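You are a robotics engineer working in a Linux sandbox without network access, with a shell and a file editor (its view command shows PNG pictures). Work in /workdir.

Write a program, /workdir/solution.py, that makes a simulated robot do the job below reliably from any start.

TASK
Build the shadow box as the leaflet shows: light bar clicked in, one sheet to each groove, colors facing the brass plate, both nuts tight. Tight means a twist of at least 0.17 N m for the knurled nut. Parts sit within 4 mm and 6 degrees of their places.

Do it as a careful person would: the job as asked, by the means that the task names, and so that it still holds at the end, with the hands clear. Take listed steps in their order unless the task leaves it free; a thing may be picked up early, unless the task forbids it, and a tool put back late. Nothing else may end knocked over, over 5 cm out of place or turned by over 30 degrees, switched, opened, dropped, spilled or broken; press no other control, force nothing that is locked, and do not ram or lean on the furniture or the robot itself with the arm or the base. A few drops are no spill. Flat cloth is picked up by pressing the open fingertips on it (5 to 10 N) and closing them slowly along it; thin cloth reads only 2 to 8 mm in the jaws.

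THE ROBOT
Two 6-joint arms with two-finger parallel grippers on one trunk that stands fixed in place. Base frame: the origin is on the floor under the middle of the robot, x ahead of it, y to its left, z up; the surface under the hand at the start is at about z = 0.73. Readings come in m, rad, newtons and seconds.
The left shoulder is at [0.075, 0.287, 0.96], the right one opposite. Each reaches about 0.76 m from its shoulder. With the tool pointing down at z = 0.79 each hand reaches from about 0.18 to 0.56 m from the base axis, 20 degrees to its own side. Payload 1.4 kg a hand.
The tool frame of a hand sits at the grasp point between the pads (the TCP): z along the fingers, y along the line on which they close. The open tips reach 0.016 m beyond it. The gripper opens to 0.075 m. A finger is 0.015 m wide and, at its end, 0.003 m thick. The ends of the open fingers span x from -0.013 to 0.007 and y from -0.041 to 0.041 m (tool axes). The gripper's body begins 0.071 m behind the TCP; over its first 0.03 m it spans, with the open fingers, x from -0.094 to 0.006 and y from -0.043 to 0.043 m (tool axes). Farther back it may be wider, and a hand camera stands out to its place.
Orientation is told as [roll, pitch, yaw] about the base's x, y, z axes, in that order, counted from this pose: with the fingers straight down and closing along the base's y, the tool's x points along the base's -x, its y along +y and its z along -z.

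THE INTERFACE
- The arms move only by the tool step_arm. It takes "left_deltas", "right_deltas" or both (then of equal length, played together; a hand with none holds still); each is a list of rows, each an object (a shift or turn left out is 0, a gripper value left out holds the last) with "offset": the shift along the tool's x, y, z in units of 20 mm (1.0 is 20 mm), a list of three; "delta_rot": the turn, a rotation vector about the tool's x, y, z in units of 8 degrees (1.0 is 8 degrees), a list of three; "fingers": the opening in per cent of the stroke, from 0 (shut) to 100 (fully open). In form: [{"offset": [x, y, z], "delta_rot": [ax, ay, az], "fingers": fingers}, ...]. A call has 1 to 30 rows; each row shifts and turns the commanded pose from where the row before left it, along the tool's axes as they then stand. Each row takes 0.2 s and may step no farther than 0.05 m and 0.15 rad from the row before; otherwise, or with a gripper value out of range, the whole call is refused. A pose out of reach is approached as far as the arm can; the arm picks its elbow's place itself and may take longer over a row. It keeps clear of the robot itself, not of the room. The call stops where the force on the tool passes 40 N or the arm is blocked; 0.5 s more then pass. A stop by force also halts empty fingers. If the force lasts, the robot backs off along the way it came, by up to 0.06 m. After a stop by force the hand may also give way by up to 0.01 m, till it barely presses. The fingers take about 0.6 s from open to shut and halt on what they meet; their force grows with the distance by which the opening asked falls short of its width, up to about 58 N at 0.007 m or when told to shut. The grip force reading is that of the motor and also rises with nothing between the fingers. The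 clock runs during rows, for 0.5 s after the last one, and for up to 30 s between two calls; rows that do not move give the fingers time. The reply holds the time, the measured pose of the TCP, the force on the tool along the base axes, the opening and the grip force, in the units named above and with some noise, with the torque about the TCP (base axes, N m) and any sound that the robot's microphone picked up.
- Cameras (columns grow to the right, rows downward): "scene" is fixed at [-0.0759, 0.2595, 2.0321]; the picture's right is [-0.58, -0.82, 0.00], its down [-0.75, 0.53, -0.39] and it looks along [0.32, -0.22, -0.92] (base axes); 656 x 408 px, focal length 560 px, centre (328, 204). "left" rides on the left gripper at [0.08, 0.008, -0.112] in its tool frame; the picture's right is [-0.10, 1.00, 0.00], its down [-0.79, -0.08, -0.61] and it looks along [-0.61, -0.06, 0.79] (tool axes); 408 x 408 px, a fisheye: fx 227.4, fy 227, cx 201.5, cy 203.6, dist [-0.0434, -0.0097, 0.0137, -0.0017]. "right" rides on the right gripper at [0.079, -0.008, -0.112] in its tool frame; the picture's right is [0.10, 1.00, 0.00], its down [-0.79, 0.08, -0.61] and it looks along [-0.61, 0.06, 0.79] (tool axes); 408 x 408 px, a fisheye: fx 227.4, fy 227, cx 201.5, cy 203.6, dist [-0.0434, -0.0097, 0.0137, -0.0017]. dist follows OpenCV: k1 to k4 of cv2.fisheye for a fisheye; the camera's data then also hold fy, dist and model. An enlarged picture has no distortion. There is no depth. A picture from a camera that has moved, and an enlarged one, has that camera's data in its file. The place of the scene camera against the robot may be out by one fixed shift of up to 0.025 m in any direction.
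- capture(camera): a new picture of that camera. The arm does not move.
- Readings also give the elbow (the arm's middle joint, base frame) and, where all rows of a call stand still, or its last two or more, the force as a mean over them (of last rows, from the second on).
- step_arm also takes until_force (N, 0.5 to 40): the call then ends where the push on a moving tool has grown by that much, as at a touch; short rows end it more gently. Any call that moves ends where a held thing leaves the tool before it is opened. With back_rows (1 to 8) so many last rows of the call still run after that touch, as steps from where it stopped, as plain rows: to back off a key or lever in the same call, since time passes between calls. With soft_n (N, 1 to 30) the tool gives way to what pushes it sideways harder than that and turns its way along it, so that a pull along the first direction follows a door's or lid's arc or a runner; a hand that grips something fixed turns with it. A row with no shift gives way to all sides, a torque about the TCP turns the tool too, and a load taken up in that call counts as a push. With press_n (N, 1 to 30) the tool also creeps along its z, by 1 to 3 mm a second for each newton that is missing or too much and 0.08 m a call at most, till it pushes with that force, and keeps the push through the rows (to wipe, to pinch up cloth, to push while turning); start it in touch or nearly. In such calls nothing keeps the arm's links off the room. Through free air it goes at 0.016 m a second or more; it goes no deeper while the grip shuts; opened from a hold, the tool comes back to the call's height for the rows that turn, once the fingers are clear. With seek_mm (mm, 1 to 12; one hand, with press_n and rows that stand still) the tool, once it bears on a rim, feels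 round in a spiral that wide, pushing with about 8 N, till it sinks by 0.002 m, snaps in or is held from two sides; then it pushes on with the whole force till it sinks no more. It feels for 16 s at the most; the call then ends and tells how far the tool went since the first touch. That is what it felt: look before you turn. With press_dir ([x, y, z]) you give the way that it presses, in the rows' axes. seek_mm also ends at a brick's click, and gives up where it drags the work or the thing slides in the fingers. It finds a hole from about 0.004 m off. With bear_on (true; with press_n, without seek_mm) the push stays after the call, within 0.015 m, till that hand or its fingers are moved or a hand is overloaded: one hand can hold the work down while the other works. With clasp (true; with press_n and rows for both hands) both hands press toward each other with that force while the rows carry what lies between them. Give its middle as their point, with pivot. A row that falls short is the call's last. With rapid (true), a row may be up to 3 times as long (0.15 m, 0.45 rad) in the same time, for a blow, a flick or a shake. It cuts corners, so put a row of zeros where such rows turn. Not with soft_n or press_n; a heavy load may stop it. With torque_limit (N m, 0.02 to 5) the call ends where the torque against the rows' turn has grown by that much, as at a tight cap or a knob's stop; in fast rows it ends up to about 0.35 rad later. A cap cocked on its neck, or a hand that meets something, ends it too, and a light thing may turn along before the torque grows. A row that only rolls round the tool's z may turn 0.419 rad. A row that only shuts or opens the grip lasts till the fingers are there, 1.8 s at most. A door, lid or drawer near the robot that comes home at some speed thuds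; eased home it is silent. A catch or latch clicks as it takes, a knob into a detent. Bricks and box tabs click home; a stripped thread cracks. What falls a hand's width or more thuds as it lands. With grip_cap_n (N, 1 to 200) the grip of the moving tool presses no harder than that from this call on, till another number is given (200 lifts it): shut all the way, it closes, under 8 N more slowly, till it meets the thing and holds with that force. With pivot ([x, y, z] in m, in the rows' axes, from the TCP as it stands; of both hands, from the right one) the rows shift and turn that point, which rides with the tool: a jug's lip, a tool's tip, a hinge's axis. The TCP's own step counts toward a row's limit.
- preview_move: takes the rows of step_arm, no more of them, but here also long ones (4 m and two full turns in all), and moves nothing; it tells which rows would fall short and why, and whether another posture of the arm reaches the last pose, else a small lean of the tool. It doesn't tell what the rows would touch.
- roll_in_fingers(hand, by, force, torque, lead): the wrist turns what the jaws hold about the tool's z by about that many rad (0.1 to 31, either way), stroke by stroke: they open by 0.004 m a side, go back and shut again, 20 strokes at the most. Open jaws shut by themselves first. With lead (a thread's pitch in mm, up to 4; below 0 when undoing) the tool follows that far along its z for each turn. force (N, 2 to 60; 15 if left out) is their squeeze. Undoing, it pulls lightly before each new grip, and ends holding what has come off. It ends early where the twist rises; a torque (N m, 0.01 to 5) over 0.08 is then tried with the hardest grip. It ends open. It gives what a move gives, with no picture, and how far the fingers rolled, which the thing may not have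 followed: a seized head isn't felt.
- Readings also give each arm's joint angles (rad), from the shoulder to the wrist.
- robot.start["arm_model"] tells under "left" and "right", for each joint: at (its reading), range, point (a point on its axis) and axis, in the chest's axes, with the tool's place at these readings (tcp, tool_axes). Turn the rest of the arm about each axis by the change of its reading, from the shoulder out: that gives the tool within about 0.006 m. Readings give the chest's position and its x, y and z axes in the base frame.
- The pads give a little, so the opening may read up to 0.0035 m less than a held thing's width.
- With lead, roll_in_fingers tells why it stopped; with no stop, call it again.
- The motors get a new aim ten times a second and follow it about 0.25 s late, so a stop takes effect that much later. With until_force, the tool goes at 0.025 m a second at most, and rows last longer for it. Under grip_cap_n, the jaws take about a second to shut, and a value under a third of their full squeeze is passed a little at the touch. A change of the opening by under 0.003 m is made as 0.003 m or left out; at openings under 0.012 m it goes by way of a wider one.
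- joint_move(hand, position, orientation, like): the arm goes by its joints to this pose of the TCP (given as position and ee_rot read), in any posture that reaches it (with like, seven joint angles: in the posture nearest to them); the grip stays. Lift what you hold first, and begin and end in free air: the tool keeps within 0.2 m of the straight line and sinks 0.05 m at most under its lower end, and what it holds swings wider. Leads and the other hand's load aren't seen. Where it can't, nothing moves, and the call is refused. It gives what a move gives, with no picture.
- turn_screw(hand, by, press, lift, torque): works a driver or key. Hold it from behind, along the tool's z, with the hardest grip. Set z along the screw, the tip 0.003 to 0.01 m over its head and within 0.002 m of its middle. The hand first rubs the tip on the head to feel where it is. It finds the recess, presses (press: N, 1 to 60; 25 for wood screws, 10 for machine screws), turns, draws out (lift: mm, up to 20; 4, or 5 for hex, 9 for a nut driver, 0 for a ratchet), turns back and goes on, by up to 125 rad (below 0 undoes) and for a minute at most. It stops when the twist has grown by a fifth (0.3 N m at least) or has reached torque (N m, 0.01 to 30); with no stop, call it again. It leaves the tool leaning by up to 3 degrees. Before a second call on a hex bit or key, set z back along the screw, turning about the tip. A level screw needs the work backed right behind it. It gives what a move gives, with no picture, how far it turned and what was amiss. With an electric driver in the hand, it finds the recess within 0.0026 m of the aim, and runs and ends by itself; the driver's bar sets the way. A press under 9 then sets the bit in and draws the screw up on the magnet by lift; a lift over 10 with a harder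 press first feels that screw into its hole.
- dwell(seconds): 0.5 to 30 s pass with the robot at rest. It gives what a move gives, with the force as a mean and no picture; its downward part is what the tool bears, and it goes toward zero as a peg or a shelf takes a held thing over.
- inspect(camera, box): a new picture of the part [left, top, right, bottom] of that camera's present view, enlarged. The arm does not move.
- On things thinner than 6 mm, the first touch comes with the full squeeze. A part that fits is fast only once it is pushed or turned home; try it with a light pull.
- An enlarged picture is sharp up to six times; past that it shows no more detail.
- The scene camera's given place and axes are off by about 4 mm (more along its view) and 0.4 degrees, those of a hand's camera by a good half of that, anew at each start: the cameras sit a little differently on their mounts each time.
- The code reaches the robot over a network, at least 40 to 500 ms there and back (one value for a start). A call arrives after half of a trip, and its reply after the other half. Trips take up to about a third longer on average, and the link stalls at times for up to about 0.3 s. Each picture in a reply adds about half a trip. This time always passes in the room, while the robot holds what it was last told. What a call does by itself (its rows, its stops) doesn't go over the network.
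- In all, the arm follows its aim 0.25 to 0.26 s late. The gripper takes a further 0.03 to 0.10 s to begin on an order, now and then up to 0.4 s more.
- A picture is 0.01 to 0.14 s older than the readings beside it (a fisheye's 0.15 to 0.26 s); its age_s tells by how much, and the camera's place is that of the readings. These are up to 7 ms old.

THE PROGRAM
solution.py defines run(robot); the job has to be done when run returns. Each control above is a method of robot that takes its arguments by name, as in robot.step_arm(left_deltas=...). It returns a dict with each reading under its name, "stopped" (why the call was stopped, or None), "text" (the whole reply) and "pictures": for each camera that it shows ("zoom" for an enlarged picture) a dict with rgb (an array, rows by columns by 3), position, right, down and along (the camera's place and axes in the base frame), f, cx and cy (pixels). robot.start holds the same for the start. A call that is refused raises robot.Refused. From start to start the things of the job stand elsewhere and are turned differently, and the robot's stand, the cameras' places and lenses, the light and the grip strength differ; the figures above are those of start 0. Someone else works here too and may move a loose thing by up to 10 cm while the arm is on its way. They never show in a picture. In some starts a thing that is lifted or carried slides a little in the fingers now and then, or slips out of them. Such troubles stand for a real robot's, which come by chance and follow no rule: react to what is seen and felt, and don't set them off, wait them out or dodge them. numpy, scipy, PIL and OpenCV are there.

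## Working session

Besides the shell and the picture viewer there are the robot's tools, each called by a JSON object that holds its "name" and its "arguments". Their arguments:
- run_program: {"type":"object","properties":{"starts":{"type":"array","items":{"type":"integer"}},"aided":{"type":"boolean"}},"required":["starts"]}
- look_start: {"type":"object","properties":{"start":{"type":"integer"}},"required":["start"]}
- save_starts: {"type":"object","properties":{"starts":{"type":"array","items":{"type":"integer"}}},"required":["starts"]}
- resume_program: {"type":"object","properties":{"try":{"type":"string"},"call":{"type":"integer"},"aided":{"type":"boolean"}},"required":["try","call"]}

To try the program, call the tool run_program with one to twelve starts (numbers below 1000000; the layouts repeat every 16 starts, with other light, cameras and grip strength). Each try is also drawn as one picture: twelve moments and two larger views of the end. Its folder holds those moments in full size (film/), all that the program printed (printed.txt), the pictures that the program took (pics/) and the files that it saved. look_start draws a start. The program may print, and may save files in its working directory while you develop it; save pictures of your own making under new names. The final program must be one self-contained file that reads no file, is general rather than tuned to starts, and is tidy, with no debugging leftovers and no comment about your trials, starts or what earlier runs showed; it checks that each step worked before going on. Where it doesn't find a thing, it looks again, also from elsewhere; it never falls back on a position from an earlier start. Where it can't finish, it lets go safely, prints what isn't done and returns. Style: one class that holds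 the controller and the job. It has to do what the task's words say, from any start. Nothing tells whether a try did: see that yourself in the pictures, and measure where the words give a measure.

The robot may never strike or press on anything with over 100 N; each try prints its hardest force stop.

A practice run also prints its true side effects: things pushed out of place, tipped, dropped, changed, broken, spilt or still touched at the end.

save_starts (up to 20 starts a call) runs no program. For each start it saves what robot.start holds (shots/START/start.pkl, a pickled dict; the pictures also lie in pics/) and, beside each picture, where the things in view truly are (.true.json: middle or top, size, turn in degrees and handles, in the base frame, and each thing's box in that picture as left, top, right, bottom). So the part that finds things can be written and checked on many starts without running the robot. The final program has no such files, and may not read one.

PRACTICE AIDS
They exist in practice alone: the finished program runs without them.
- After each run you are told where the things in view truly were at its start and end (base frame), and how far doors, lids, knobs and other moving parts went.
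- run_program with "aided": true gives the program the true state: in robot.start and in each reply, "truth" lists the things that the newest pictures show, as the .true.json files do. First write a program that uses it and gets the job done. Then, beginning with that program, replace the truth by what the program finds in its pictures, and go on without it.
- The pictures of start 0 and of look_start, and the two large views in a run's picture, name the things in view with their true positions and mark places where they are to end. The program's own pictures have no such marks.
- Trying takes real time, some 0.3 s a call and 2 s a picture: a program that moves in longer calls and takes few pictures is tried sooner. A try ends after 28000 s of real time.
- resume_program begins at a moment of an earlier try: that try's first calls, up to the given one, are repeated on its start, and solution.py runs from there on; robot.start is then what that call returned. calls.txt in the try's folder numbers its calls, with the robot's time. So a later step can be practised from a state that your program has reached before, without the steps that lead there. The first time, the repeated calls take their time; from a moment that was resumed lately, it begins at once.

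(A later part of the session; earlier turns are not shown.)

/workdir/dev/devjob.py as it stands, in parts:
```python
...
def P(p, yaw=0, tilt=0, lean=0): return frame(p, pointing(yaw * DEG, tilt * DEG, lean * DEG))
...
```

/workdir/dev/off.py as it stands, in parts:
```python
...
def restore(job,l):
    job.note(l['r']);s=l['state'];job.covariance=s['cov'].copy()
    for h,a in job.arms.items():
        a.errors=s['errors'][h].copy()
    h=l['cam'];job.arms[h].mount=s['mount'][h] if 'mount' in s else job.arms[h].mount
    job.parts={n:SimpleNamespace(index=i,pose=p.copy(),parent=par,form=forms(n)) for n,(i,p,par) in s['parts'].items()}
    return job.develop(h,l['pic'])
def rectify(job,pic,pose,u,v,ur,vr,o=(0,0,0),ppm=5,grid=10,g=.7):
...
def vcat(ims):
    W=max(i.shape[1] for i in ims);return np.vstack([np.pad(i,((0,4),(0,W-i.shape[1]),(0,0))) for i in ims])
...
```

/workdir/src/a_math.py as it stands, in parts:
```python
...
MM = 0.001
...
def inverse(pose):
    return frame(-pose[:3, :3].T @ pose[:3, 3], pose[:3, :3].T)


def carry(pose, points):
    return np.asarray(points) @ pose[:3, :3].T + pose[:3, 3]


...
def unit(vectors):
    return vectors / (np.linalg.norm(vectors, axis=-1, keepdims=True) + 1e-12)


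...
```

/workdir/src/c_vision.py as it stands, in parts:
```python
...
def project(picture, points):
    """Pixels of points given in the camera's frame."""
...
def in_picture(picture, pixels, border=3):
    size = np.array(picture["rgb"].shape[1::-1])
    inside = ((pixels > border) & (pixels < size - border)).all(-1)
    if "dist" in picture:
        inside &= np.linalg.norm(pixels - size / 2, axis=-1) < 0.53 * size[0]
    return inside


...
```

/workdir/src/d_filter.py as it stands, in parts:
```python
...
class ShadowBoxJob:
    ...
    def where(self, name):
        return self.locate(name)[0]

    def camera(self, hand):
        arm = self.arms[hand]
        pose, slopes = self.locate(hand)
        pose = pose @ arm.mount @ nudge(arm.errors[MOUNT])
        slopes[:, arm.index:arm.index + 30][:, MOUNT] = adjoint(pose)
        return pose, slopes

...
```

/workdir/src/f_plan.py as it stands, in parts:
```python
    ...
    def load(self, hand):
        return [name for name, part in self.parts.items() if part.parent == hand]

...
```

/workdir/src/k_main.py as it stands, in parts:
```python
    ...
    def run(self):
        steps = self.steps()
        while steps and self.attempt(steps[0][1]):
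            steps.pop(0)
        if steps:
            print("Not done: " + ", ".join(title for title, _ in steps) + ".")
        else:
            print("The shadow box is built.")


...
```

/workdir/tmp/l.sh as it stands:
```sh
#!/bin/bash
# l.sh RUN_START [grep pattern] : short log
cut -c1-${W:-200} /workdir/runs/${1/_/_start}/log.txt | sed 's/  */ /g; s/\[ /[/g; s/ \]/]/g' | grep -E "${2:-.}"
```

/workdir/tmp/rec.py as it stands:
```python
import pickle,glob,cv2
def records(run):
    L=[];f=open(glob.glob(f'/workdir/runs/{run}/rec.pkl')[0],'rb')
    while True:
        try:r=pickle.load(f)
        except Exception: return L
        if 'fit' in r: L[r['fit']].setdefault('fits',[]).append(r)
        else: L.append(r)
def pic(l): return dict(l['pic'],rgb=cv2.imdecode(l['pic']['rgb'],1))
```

View /workdir/tmp/m.png

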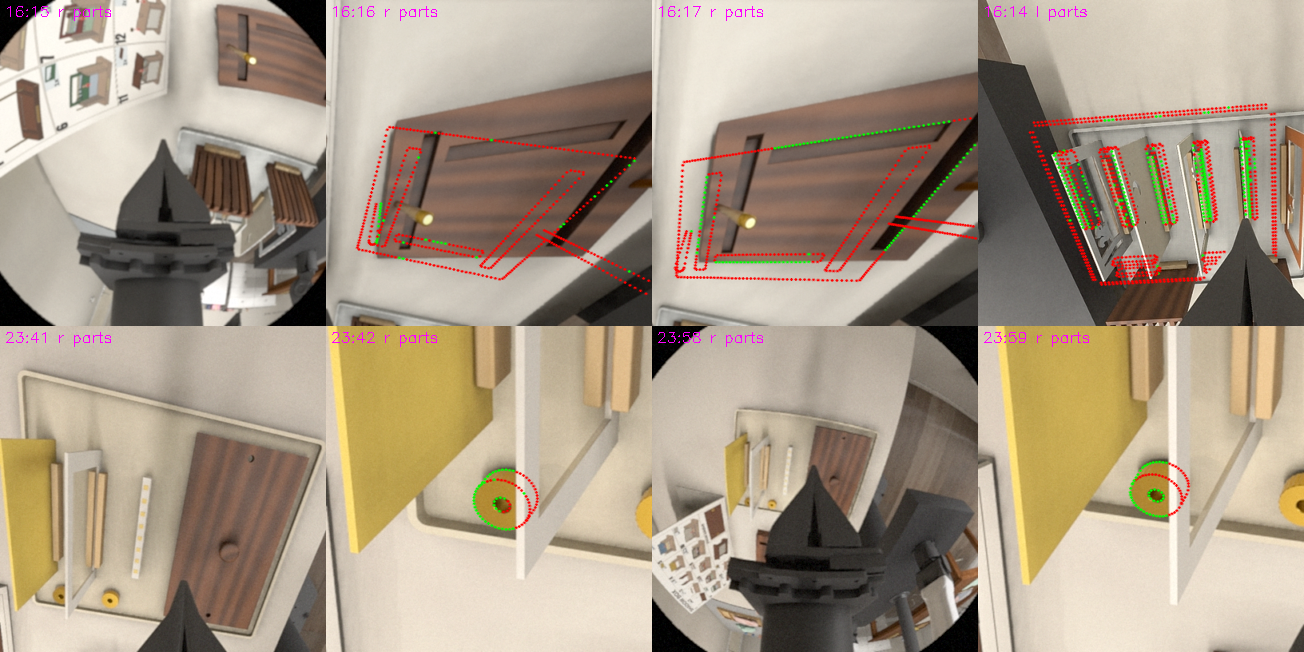

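```bash
cd /workdir && W=150 tmp/l.sh 028_18 | awk '/== click/{f=1} f' | grep -E 'off|!!|==|truth#.*plinth|FAIL' | cut -c1-100 | head -24; echo ---22;  W=150 tmp/l.sh 028_22 | awk '/== set in the right/{f=1} f' | grep -E 'rel|off|!!|==|truth#.*(plinth|side)|FAIL' | cut -c1-70 | awk 'NR<16 || /!!|==/ || NR>95' | head -50
```

```text
== click in the light bar: checkpoint 133 t=163 cpu=18
 off right side [-0.5 0. 20.7] [-0.04 0.1 -0.11]
 off right side [0.9 -0.3 16.3] [-0.03 -0.01 -0.11]
 off right side [0.5 -0.9 21.9] [-0.15 -0.25 -0.28]
 off right side [-0. -0. 12.2] [0.09 -0.03 -0.04]
 off right side [-0. -0.6 0.1] [-0.13 -0.03 -0.1]
 off right side [0.2 0.2 0.4] [0.01 -0.13 -0.04]
 off right side [0.2 0.2 0.3] [-0.02 -0.02 0.02]
== set in the right side: checkpoint 183 t=262 cpu=24
 off left side [-0.2 2.1 21.7] [0.42 0.17 0.08]
 off left side [-0.6 -1. 20.9] [-0.1 0.08 -0.19]
 off left side [0.4 -0.4 17.6] [-0.09 -0.2 -0.24]
 off left side [-0.8 -1.7 19.1] [-0.16 0.08 -0.02]
 off left side [-0.8 -1.2 19.7] [-0.16 0.08 -0.02]
 off left side [1.1 1.2 17.3] [0.25 -0.18 -0.01]
 off left side [0. -0.4 20.5] [-0.18 0.19 -0.1]
 off left side [0. -0.1 16.6] [-0.06 0.08 0.01]
 off left side [-0.8 -1. 21.4] [-0. -0.03 0.07]
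 off left side [0.5 0.6 16.7] [0.11 -0.2 -0.04]
 off left side [-0.5 -1.4 21.6] [-0.21 0.18 -0.16]
 off left side [-0.7 -0.9 15.8] [-0.04 -0.03 -0.21]
 off left side [-0.9 0.9 13.3] [0.2 -0.19 0.02]
 off left side [-2. 2.3 -2.7] [0.54 0.35 -0.4]
 off left side [-1.2 -0.1 -1.4] [-0.52 0.03 -0.26]
---22
== set in the right side: checkpoint 243 t=408 cpu=32
 truth#253 grooved side [333 195 845 -90]
 truth#254 grooved side [308 65 840 -88]
 rel [3. 0.1 34.9] [0.28 0.24 -0.83]
 rel [3.3 0. 35.] [0.26 0.21 -0.6]
 truth#259 grooved side [308 69 830 -88]
 rel [0.2 -0.2 25.3] [0.1 -0.16 -0.42]
 rel [-0.6 -0.9 25.3] [-0.29 0.39 -0.02]
 off left side [0.3 1.1 21.7] [0.23 -0.02 0.13]
 truth#263 grooved side [310 69 823 -88]
 off left side [0.5 1.6 18.2] [0.21 -0.32 -0.15]
 off left side [-1.4 -2.8 21.2] [-0.3 0.25 -0.02]
 off left side [-1. -0.5 21.4] [-0.08 0.08 0.03]
 off left side [1.5 2.8 18.4] [0.32 -0.45 -0.04]
 off left side [-0.4 -1.1 21.] [-0.2 0.07 0.04]
!! left side: the left side does not go in @fit_side>enter
== before recovery (): checkpoint 327 t=556 cpu=40
 off left side [-0.1 -0.1 12.4] [-0.06 0.17 -0.04]
 truth#363 grooved side [308 69 805 -88]
 off left side [-0.4 0.5 -1.1] [0.04 0.29 -0.05]
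 rel [-0.3 0. 0.3] [-0.04 0.14 -0.22]
 rel [-0.1 -0. 0.4] [-0.04 0.17 -0.11]
 off left side [-0.1 -0. 0.4] [-0.04 0.17 -0.11]
 rel [0. -0.1 0.4] [0. -0.1 -0.16]
 rel [0.2 -0.1 0.5] [0.01 0. -0.09]
 off left side [0.2 -0.1 0.5] [0.01 0. -0.09]
== set in the left side: checkpoint 373 t=640 cpu=48
 see[140] left q0.89 n199 s1.2 squirrel [-0.3 0.3 0.2] [-1.97 0.11 -0.
 sorted [('moon', -62), ('fir', 62), ('squirrel', -124), ('cat', 124),
== tell the sheets apart: checkpoint 386 t=657 cpu=49
 rel [0.4 -2.4 129.] [-0.21 0.16 0.15]
 rel [0.8 -2.2 128.9] [-0.19 0.12 0.04]
 rel [0.4 -0.8 122.4] [-0.13 0.02 0.08]
 rel [0.6 -0.7 122.4] [-0.13 -0. -0.01]
 off back board [1.1 -1.3 116.7] [-0.13 0.01 -0.01]
 off back board [-0.9 0.8 110.3] [0.32 0.05 -0.01]
 rel [-0.8 -0.4 2.1] [0.14 0.08 0.1]
 rel [-0.6 -0.2 2.1] [0.16 0.04 0.05]
 off back board [-0.6 -0.2 2.1] [0.16 0.04 0.05]
 rel [0. 0.1 0.1] [-0.05 0.01 -0.]
 rel [0. -0.2 0.6] [0.23 0.08 0.15]
 off back board [0. -0.2 0.6] [0.23 0.08 0.15]
== slide in the back board: checkpoint 415 t=717 cpu=54
 rel [0.9 1.4 131.8] [0.17 0.07 -0.34]
 rel [0.6 1.9 131.7] [0.36 0.11 -0.25]
 rel [-0.2 -1.2 120.8] [-0.26 0. 0.06]
 rel [-0.6 -0.7 120.7] [0.04 0.04 0.1]
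 off moon [-1. -0.8 115.7] [-0.18 0.14 0.16]
 off moon [-0.3 -0.6 108.] [-0.1 0.13 -0.09]
 rel [0. -1. 2.9] [-0.47 0.42 -0.]
```

```bash
cd /workdir && W=170 tmp/l.sh 028_18 | awk '/== set in the right/{f=1} f' | grep -E '!!|==|truth#.*(plinth|side)|FAIL|rel' | cut -c1-70 | tail -n +7| head -40 | tr '\n' ';' | sed 's/grooved //g; s/shadow box //g'; echo; echo ---22;  W=170 tmp/l.sh 028_22 | awk '/== slide in the back/{f=1} f' | grep -v '??' | grep -B14 -A22 -m1 '!!' | cut -c1-150
```

```text
 rel [0.1 1.8 22.9] [0.38 0.13 -0.05]; rel [-0.1 1.8 23.] [0.41 0.34 -0.04]; rel [0.8 0.2 24.5] [-0.03 -0.31 -0.03]; rel [0.2 0.3 24.4] [0.01 -0.03 0.01]; truth#216 side [280 45 822 -90]; truth#220 side [281 45 806 -91]; rel [-1.5 0. -1.5] [-0.49 0.13 -0.4]; rel [-1.2 -0.1 -1.4] [-0.52 0.03 -0.26]; rel [-0.1 -0.3 0.1] [0.02 -0.03 -0.07]; rel [-0.1 -0.3 0.2] [0.04 0.08 -0.06];== set in the left side: checkpoint 229 t=343 cpu=30; see[106] left q0.89 n198 s1.1 squirrel [-0.3 0.1 0.1] [-2.22 0.1 0.03; sorted [('moon', -62), ('fir', 62), ('squirrel', -124), ('cat', 124),;== tell the sheets apart: checkpoint 242 t=358 cpu=32; rel [0. 0. 131.8] [0.15 0.05 0.03]; rel [0.4 0.5 131.6] [0.22 0.01 -0.05]; rel [-0.1 0.9 122.] [0.08 0.05 -0.01]; rel [-0. 1.1 121.9] [0.17 0.05 -0.05]; rel [-1.5 -0. 2.6] [0.07 0.01 0.2]; rel [-1.3 -0.1 2.7] [0.14 -0.02 0.12]; rel [0. 0.2 0.3] [-0.12 -0.03 0.02]; rel [-0. 0.2 0.5] [0.05 0.04 0.17];== slide in the back board: checkpoint 271 t=414 cpu=36; rel [-0.1 -2.2 129.6] [-0.13 0.07 -1.03]; rel [-2.9 0.7 129.5] [0.01 0.16 0.05]; rel [2.6 -1.1 122.4] [0.27 -0.17 -0.3]; rel [1.3 -0.4 121.9] [0.21 -0.18 -0.12]; rel [2.1 0.3 1.6] [-0.01 -0.08 -0.16]; rel [2.9 0.8 2.] [0.43 -0.02 -0.1]; rel [-0. 0.2 0.2] [-0.14 0.06 -0.05]; rel [0. 0.9 0.6] [0.48 0.02 -0.11];== slide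 in the moon: checkpoint 301 t=471 cpu=40; rel [-0.2 -4.2 125.2] [-0.95 -1.12 -0.14]; rel [-1.4 -4.3 124.5] [-0.85 -1.33 -0.09]; rel [1.9 1.2 124.9] [0.37 -0.82 -0.14]; rel [1.1 1. 125.] [0.36 -0.47 0.03]; see[137] right q0.27/0.28/0.27 n852 s2.1 FAIL fir [-0. 0. -0.] [-0. 0; see[138] left q0.22/0.39/0.23 n526 s2.8 FAIL fir [-0. 0. 0.] [0. -0. ;!! fir: the fir is not seen over its place @fit_sheet>leave>sight_load;== before recovery ('fir', 'plinth'): checkpoint 326 t=516 cpu=43;
---22
 see[160] left q0.74/0.75/0.74 n758 s2.1 moon [-0.2 0.4 0.1] [0.17 -0.06 0.14]; plinth [0.4 -0.5 0.3] [-0.13 -0.1 0.1] 0.84/140 0.84/188 0.65/171 0.70
 rel [-0.6 -0.7 120.7] [0.04 0.04 0.1]
 move#434 left rows 4 at [324 -5 988] lag [-0.2 0.7 -1.8 0.1 0.2 0.2] F [-1.9 1.2 -1.] Tz 0.03 gap 1.3
 off moon [-1. -0.8 115.7] [-0.18 0.14 0.16]
 truth#435 moon paper-cut [338 -8 921 -88]
 move#435 left rows 5 at [324 -6 980] lag [-0.1 0.1 0.1 0.1 0.1 -0.1] F [1.7 -2. 0.8] Tz 0.02 gap 1.3
 off moon [-0.3 -0.6 108.] [-0.1 0.13 -0.09]
 truth#436 moon paper-cut [338 -8 815 -88]
 move#436 left rows 18 at [323 -7 873] lag [-0.9 -0.7 0.7 0.3 0.2 0.] F [-0.1 0.1 0.5] Tz -0.03 gap 1.3
 see[161] right q0.74/0.56/0.74 n1016 s2.1 moon [0. 0. 1.3] [-0.17 0.17 0.01]; plinth [0.3 -0.3 -0.1] [-0. -0.05 0.1] 0.78/98 0.72/244 0.78/421 0.70/2
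 rel [0. -1. 2.9] [-0.47 0.42 -0.]
 see[162] left q0.60/0.81 n732 s2.2 moon [-5.6 1.8 1.2] [0.85 1.72 -0.31]; plinth [-0.3 -0.2 -0.] [-0.1 -0.14 -0.] 0.96/80 0.90/204 0.74/208 0.74/240
 rel [-5.2 0.9 4.2] [0.48 2.28 -0.32]
 off moon [-5.2 0.9 4.2] [0.48 2.28 -0.32]
!! moon: the moon is not in its place @fit_sheet>leave>confirm
== before recovery (): checkpoint 439 t=770 cpu=58
 move#440 left rows 1 at [323 -7 875] lag [-0.2 -0.1 0.6 0. 0. -0.1] F [0. 0.6 -1.] Tz -0.05 gap 1.3
 move#441 right rows 1 at [193 -130 985] lag [0.3 -0.2 0.3 0. 0. -0.1] F [-1.8 1.1 0.] Tz -0.05 gap 75.0
 move#442 right rows 22 at [211 -440 1023] lag [1.2 0.5 1.9 -0.3 -0.1 0.5] F [-0.7 0.5 -2.] Tz -0.01 gap 75.0
 truth#443 moon paper-cut [339 -9 935 -88]
 move#443 left rows 15 at [325 -7 994] lag [1.5 -0.2 -0.3 -0.1 -0.1 -0.] F [-2. 1.9 -1.4] Tz 0.02 gap 1.3
 move#444 left rows 3 at [323 -8 997] lag [-0.9 0.1 -1.5 0.6 0.3 0.1] F [1.4 -0.7 -0.1] Tz -0.03 gap 1.3
 grip right 75.0 -> 75.0 (0 N)
 move#446 right rows 25 at [189 -129 988] lag [-2.8 -0.2 -0.1 0.3 -0.2 -0.] F [1.1 -0.3 0.1] Tz 0.04 gap 75.0
 watch right True
 see[163] right q0.81 n764 s3.4 moon [6.7 -3.1 -1.] [-0.38 -2.16 -0.07]; plinth [0.5 0.1 0.4] [0.08 -0.18 -0.06] 0.84/221 0.76/57 0.81/356 0.76/130
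 rel [5.4 -4.5 126.] [-0.69 -1.52 0.15]
 see[164] left q0.77 n747 s2.8 moon [0.3 -0.7 -0.] [-0.38 -0.14 0.21]; plinth [1.1 -1.8 0.2] [-0.29 -0.15 0.11] 0.79/140 0.88/179 0.70/165 0.73/263
 rel [5. -4.2 125.9] [-0.78 -1.51 0.24]
 move#449 left rows 5 at [323 -6 993] lag [-0.2 -0.3 0.1 -0.1 0. -0.2] F [-0.7 0.4 -0.2] Tz 0.04 gap 1.3
 see[165] right q0.69/0.72/0.69 n802 s0.9 moon [0.4 -0.3 1.3] [-0.08 -0.16 0.03]; plinth [-0.1 -0. 0.2] [0.02 0.01 0.06] 0.73/221 0.67/67 0.80/370 0.7
 rel [1.3 -0.9 122.2] [-0.15 -0.32 -0.21]
 see[166] left q0.74/0.75/0.75 n763 s1.6 moon [-0.5 0.1 -0.5] [0.04 0.06 -0.03]; plinth [-0. -0.9 -0.2] [-0.05 0.04 -0.21] 0.80/140 0.81/181 0.68/180 
 rel [0.6 -0.1 122.] [-0.06 -0.3 -0.04]
 move#452 left rows 4 at [323 -7 992] lag [0.4 -0. 3.2 -0.2 -0. 0.2] F [1. -0.7 -0.6] Tz -0.04 gap 1.3
 off moon [0.5 0. 120.7] [0.01 -0.18 0.21]
 truth#453 moon paper-cut [339 -8 922 -88]
```

```bash
cd /workdir && W=170 tmp/l.sh 028_18 | awk '/== slide in the moon/{f=1} f' | grep -B13 -m1 'FAIL' | cut -c1-130;  python3 tmp/w.py 4 0.8 028_22=159,160,161,162 028_18=135,136,137,138
```

```text
 rel [1.1 1. 125.] [0.36 -0.47 0.03]
 truth#319 fir paper-cut [295 -32 930 -91]
 move#319 left rows 5 at [297 -28 989] lag [0.8 -0.7 -0.6 -0.3 -0.1 0.1] F [-0.1 -0.9 0.2] Tz -0.03 gap 1.4
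 off fir [1.3 0.8 117.] [0.08 -0.31 0.06]
 move#320 left rows 5 at [297 -28 984] lag [0.8 -0.2 4.1 -0.4 -0.2 0.2] F [1.3 -2.8 1.8] Tz 0.00 gap 1.4
 off fir [0.9 1.1 112.2] [0.19 -0.41 0.2]
 move#321 left rows 4 at [296 -28 990] lag [-0.1 -0.2 0.8 -0.2 -0.1 -0.1] F [-1.4 2.6 -0.7] Tz -0.01 gap 1.4
 off fir [0.5 -0.1 118.3] [0.06 -0.18 -0.13]
 truth#322 fir paper-cut [295 -32 924 -91]
 move#322 left rows 5 at [296 -28 983] lag [0.4 -0.6 3.9 -0.1 -0.2 -0.2] F [1.6 -1.6 1.5] Tz -0.03 gap 1.4
 off fir [0.7 0.6 111.9] [0.16 -0.06 -0.22]
 truth#323 fir paper-cut [294 -39 880 -90]
 move#323 left rows 18 at [297 -56 926] lag [1. -28.6 53.4 -8.5 -2.9 -0.7] F [-2.9 -0.2 21.1] Tz 0.13 gap 1.7
 see[137] right q0.27/0.28/0.27 n852 s2.1 FAIL fir [-0. 0. -0.] [-0. 0. 0.]; plinth [0. 0. 0.] [0. -0. -0.] 0.28/163 0.58/156 0.56
```

View /workdir/tmp/m.png

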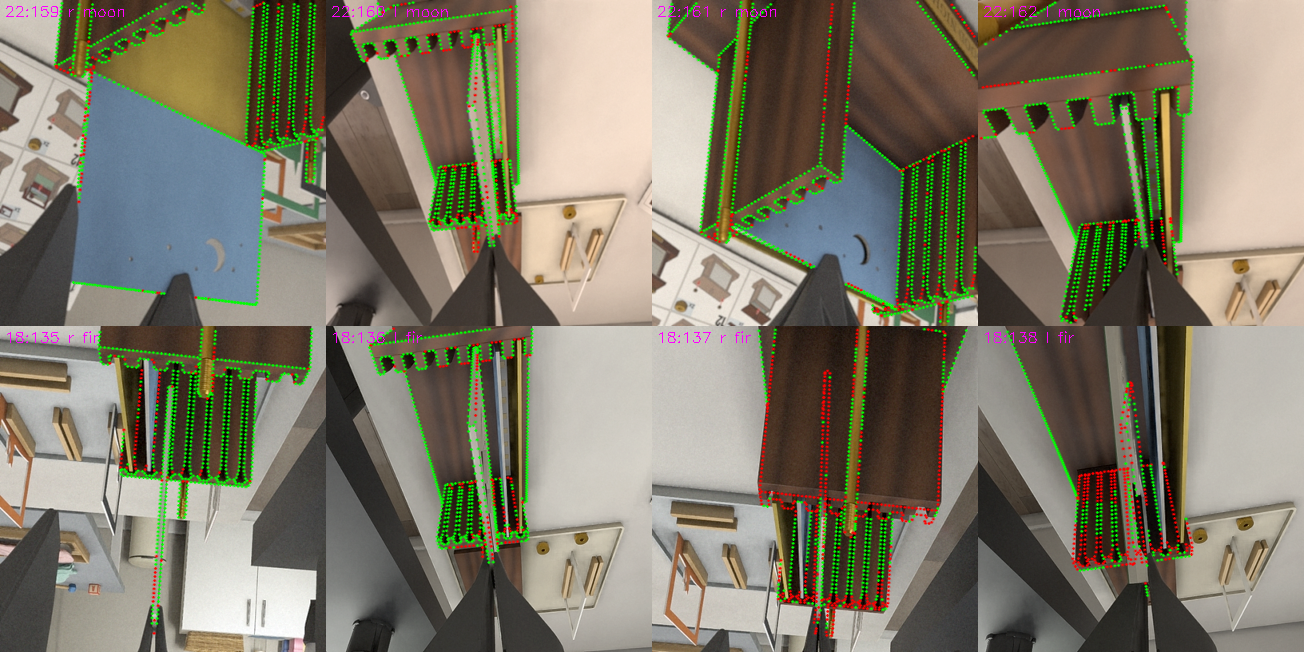

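```bash
cd /workdir && cat tmp/rec.py; sed -n 20,40p dev/off.py; cat > tmp/t3.py <<'E'
import sys;sys.path.insert(0,'tmp')
from rec import *
ims=[]
for run in ('028_start22','028_start18','027_start9'):
  L=records(run);j=job_for(run) if 'job_for' in globals() else None
  print(len(L),L[0].keys())
  break
E
python3 tmp/t3.py
```

```text
import pickle,glob,cv2
def records(run):
    L=[];f=open(glob.glob(f'/workdir/runs/{run}/rec.pkl')[0],'rb')
    while True:
        try:r=pickle.load(f)
        except Exception: return L
        if 'fit' in r: L[r['fit']].setdefault('fits',[]).append(r)
        else: L.append(r)
def pic(l): return dict(l['pic'],rgb=cv2.imdecode(l['pic']['rgb'],1))
    for h,a in job.arms.items():
        a.errors=s['errors'][h].copy()
    h=l['cam'];job.arms[h].mount=s['mount'][h] if 'mount' in s else job.arms[h].mount
    job.parts={n:SimpleNamespace(index=i,pose=p.copy(),parent=par,form=forms(n)) for n,(i,p,par) in s['parts'].items()}
    return job.develop(h,l['pic'])
def rectify(job,pic,pose,u,v,ur,vr,o=(0,0,0),ppm=5,grid=10,g=.7):
    U,V=np.meshgrid(np.arange(ur[0],ur[1],1/ppm),np.arange(vr[0],vr[1],1/ppm))
    pts=(np.array(o)+U[...,None]*u+V[...,None]*v)*MM
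    px=project(pic,carry(inverse(job.camera(pic['hand'])[0])@pose,pts))
    im=cv2.remap(pic['rgb'][...,::-1],(px[...,0]-.5).astype(np.float32),(px[...,1]-.5).astype(np.float32),cv2.INTER_CUBIC)
    im=(255*(im/255.)**g).astype(np.uint8);ov=im.copy()
    for a in np.arange(np.ceil(ur[0]/grid)*grid,ur[1],grid):
        x=int((a-ur[0])*ppm);cv2.line(ov,(x,0),(x,9999),(0,255,255));cv2.putText(im,'%g'%a,(x+1,10),0,.35,(0,0,255));cv2.putText(ov,'%g'%a,(x+1,10),0,.35,(0,0,255))
    for a in np.arange(np.ceil(vr[0]/grid)*grid,vr[1],grid):
        y=int((a-vr[0])*ppm);cv2.line(ov,(0,y),(9999,y),(0,255,255));cv2.putText(im,'%g'%a,(0,y-1),0,.35,(0,0,255));cv2.putText(ov,'%g'%a,(0,y-1),0,.35,(0,0,255))
    return cv2.addWeighted(im,.7,ov,.3,0)
def hcat(ims):
    H=max(i.shape[0] for i in ims);return np.hstack([np.pad(i,((0,H-i.shape[0]),(0,4),(0,0))) for i in ims])
def vcat(ims):
    W=max(i.shape[1] for i in ims);return np.vstack([np.pad(i,((0,4),(0,W-i.shape[1]),(0,0))) for i in ims])
def fit_dims(items, keys, rounds=4, least=.4, extra=spread(1,1,1,.5,.5,.5)):
187 dict_keys(['number', 'cam', 'pic', 'tag', 'r', 'truth', 'call', 'state', 'fits'])
```

```bash
cd /workdir && cat > tmp/t3.py <<'E'
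import sys;sys.path.insert(0,'tmp')
from feas import *
from rec import *
def job_for(run): return ShadowBoxJob(SimpleNamespace(start=pickle.load(open('/workdir/shots/%d/start.pkl'%(int(run.split('start')[1])%16),'rb'))))
def back(j,l):
    p=restore(j,dict(l,pic=pic(l)));j.furniture=l['state']['furniture'];return p
if __name__=='__main__':
  ims=[]
  for run in ('028_start22','028_start18','027_start9'):
    L=records(run);j=job_for(run);best=[]
    for i,l in enumerate(L):
        if 'side' not in l['tag'] and 'board' not in l['tag']: continue
        p=back(j,l);P=j.where('plinth');c=j.camera(l['cam'])[0]
        pts=carry(P,[(x*MM,-.062,.013) for x in(-40,40)]);px=project(p,carry(inverse(c),pts))
        if in_picture(p,px).all(): best.append((-unit(c[:3,3]-pts[0])@P[:3,1],i))
    i=max(best)[1];print(run,max(best));p=back(j,L[i]);ims.append(rectify(j,p,j.where('plinth'),X,Z,(-70,70),(-4,30),(0,-62,0),ppm=6,g=1))
  cv2.imwrite('tmp/m.png',vcat(ims))
E
python3 tmp/t3.py
```

```text
028_start22 (np.float64(-0.2225762502392113), 94)
028_start18 (np.float64(-0.22069501733814725), 83)
027_start9 (np.float64(-0.22998938201602767), 42)
```

View /workdir/tmp/m.png

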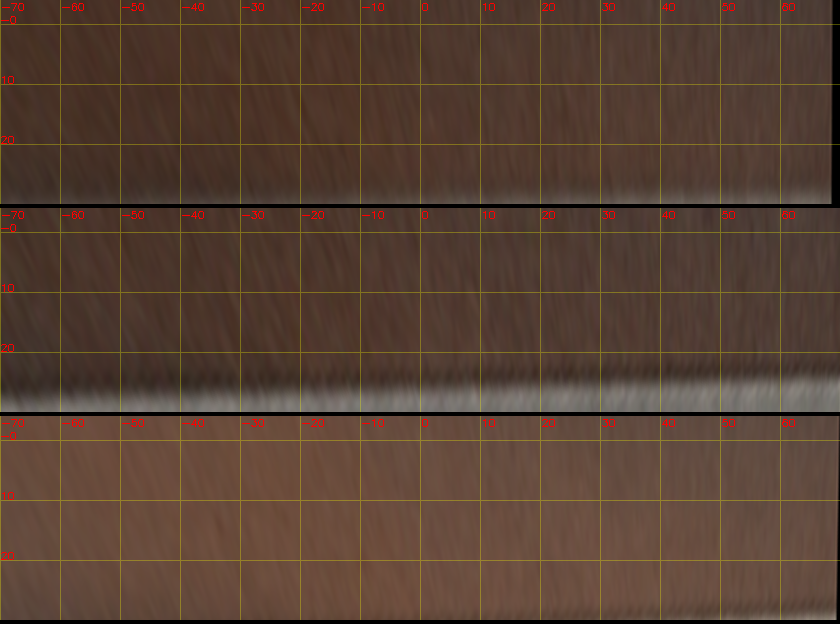

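```bash
cd /workdir && sed -i "s/if 'side' not in l\['tag'\] and 'board' not in l\['tag'\]: continue/if 'plinth' not in l['state']['parts'] or l['tag']=='parts': continue/; s/for x in(-40,40)\]/for x in(-20,20)]/" tmp/t3.py && python3 tmp/t3.py
```

```text
028_start22 (np.float64(0.3708593162516374), 179)
028_start18 (np.float64(0.1671216198400165), 129)
027_start9 (np.float64(0.12055263020982258), 104)
```

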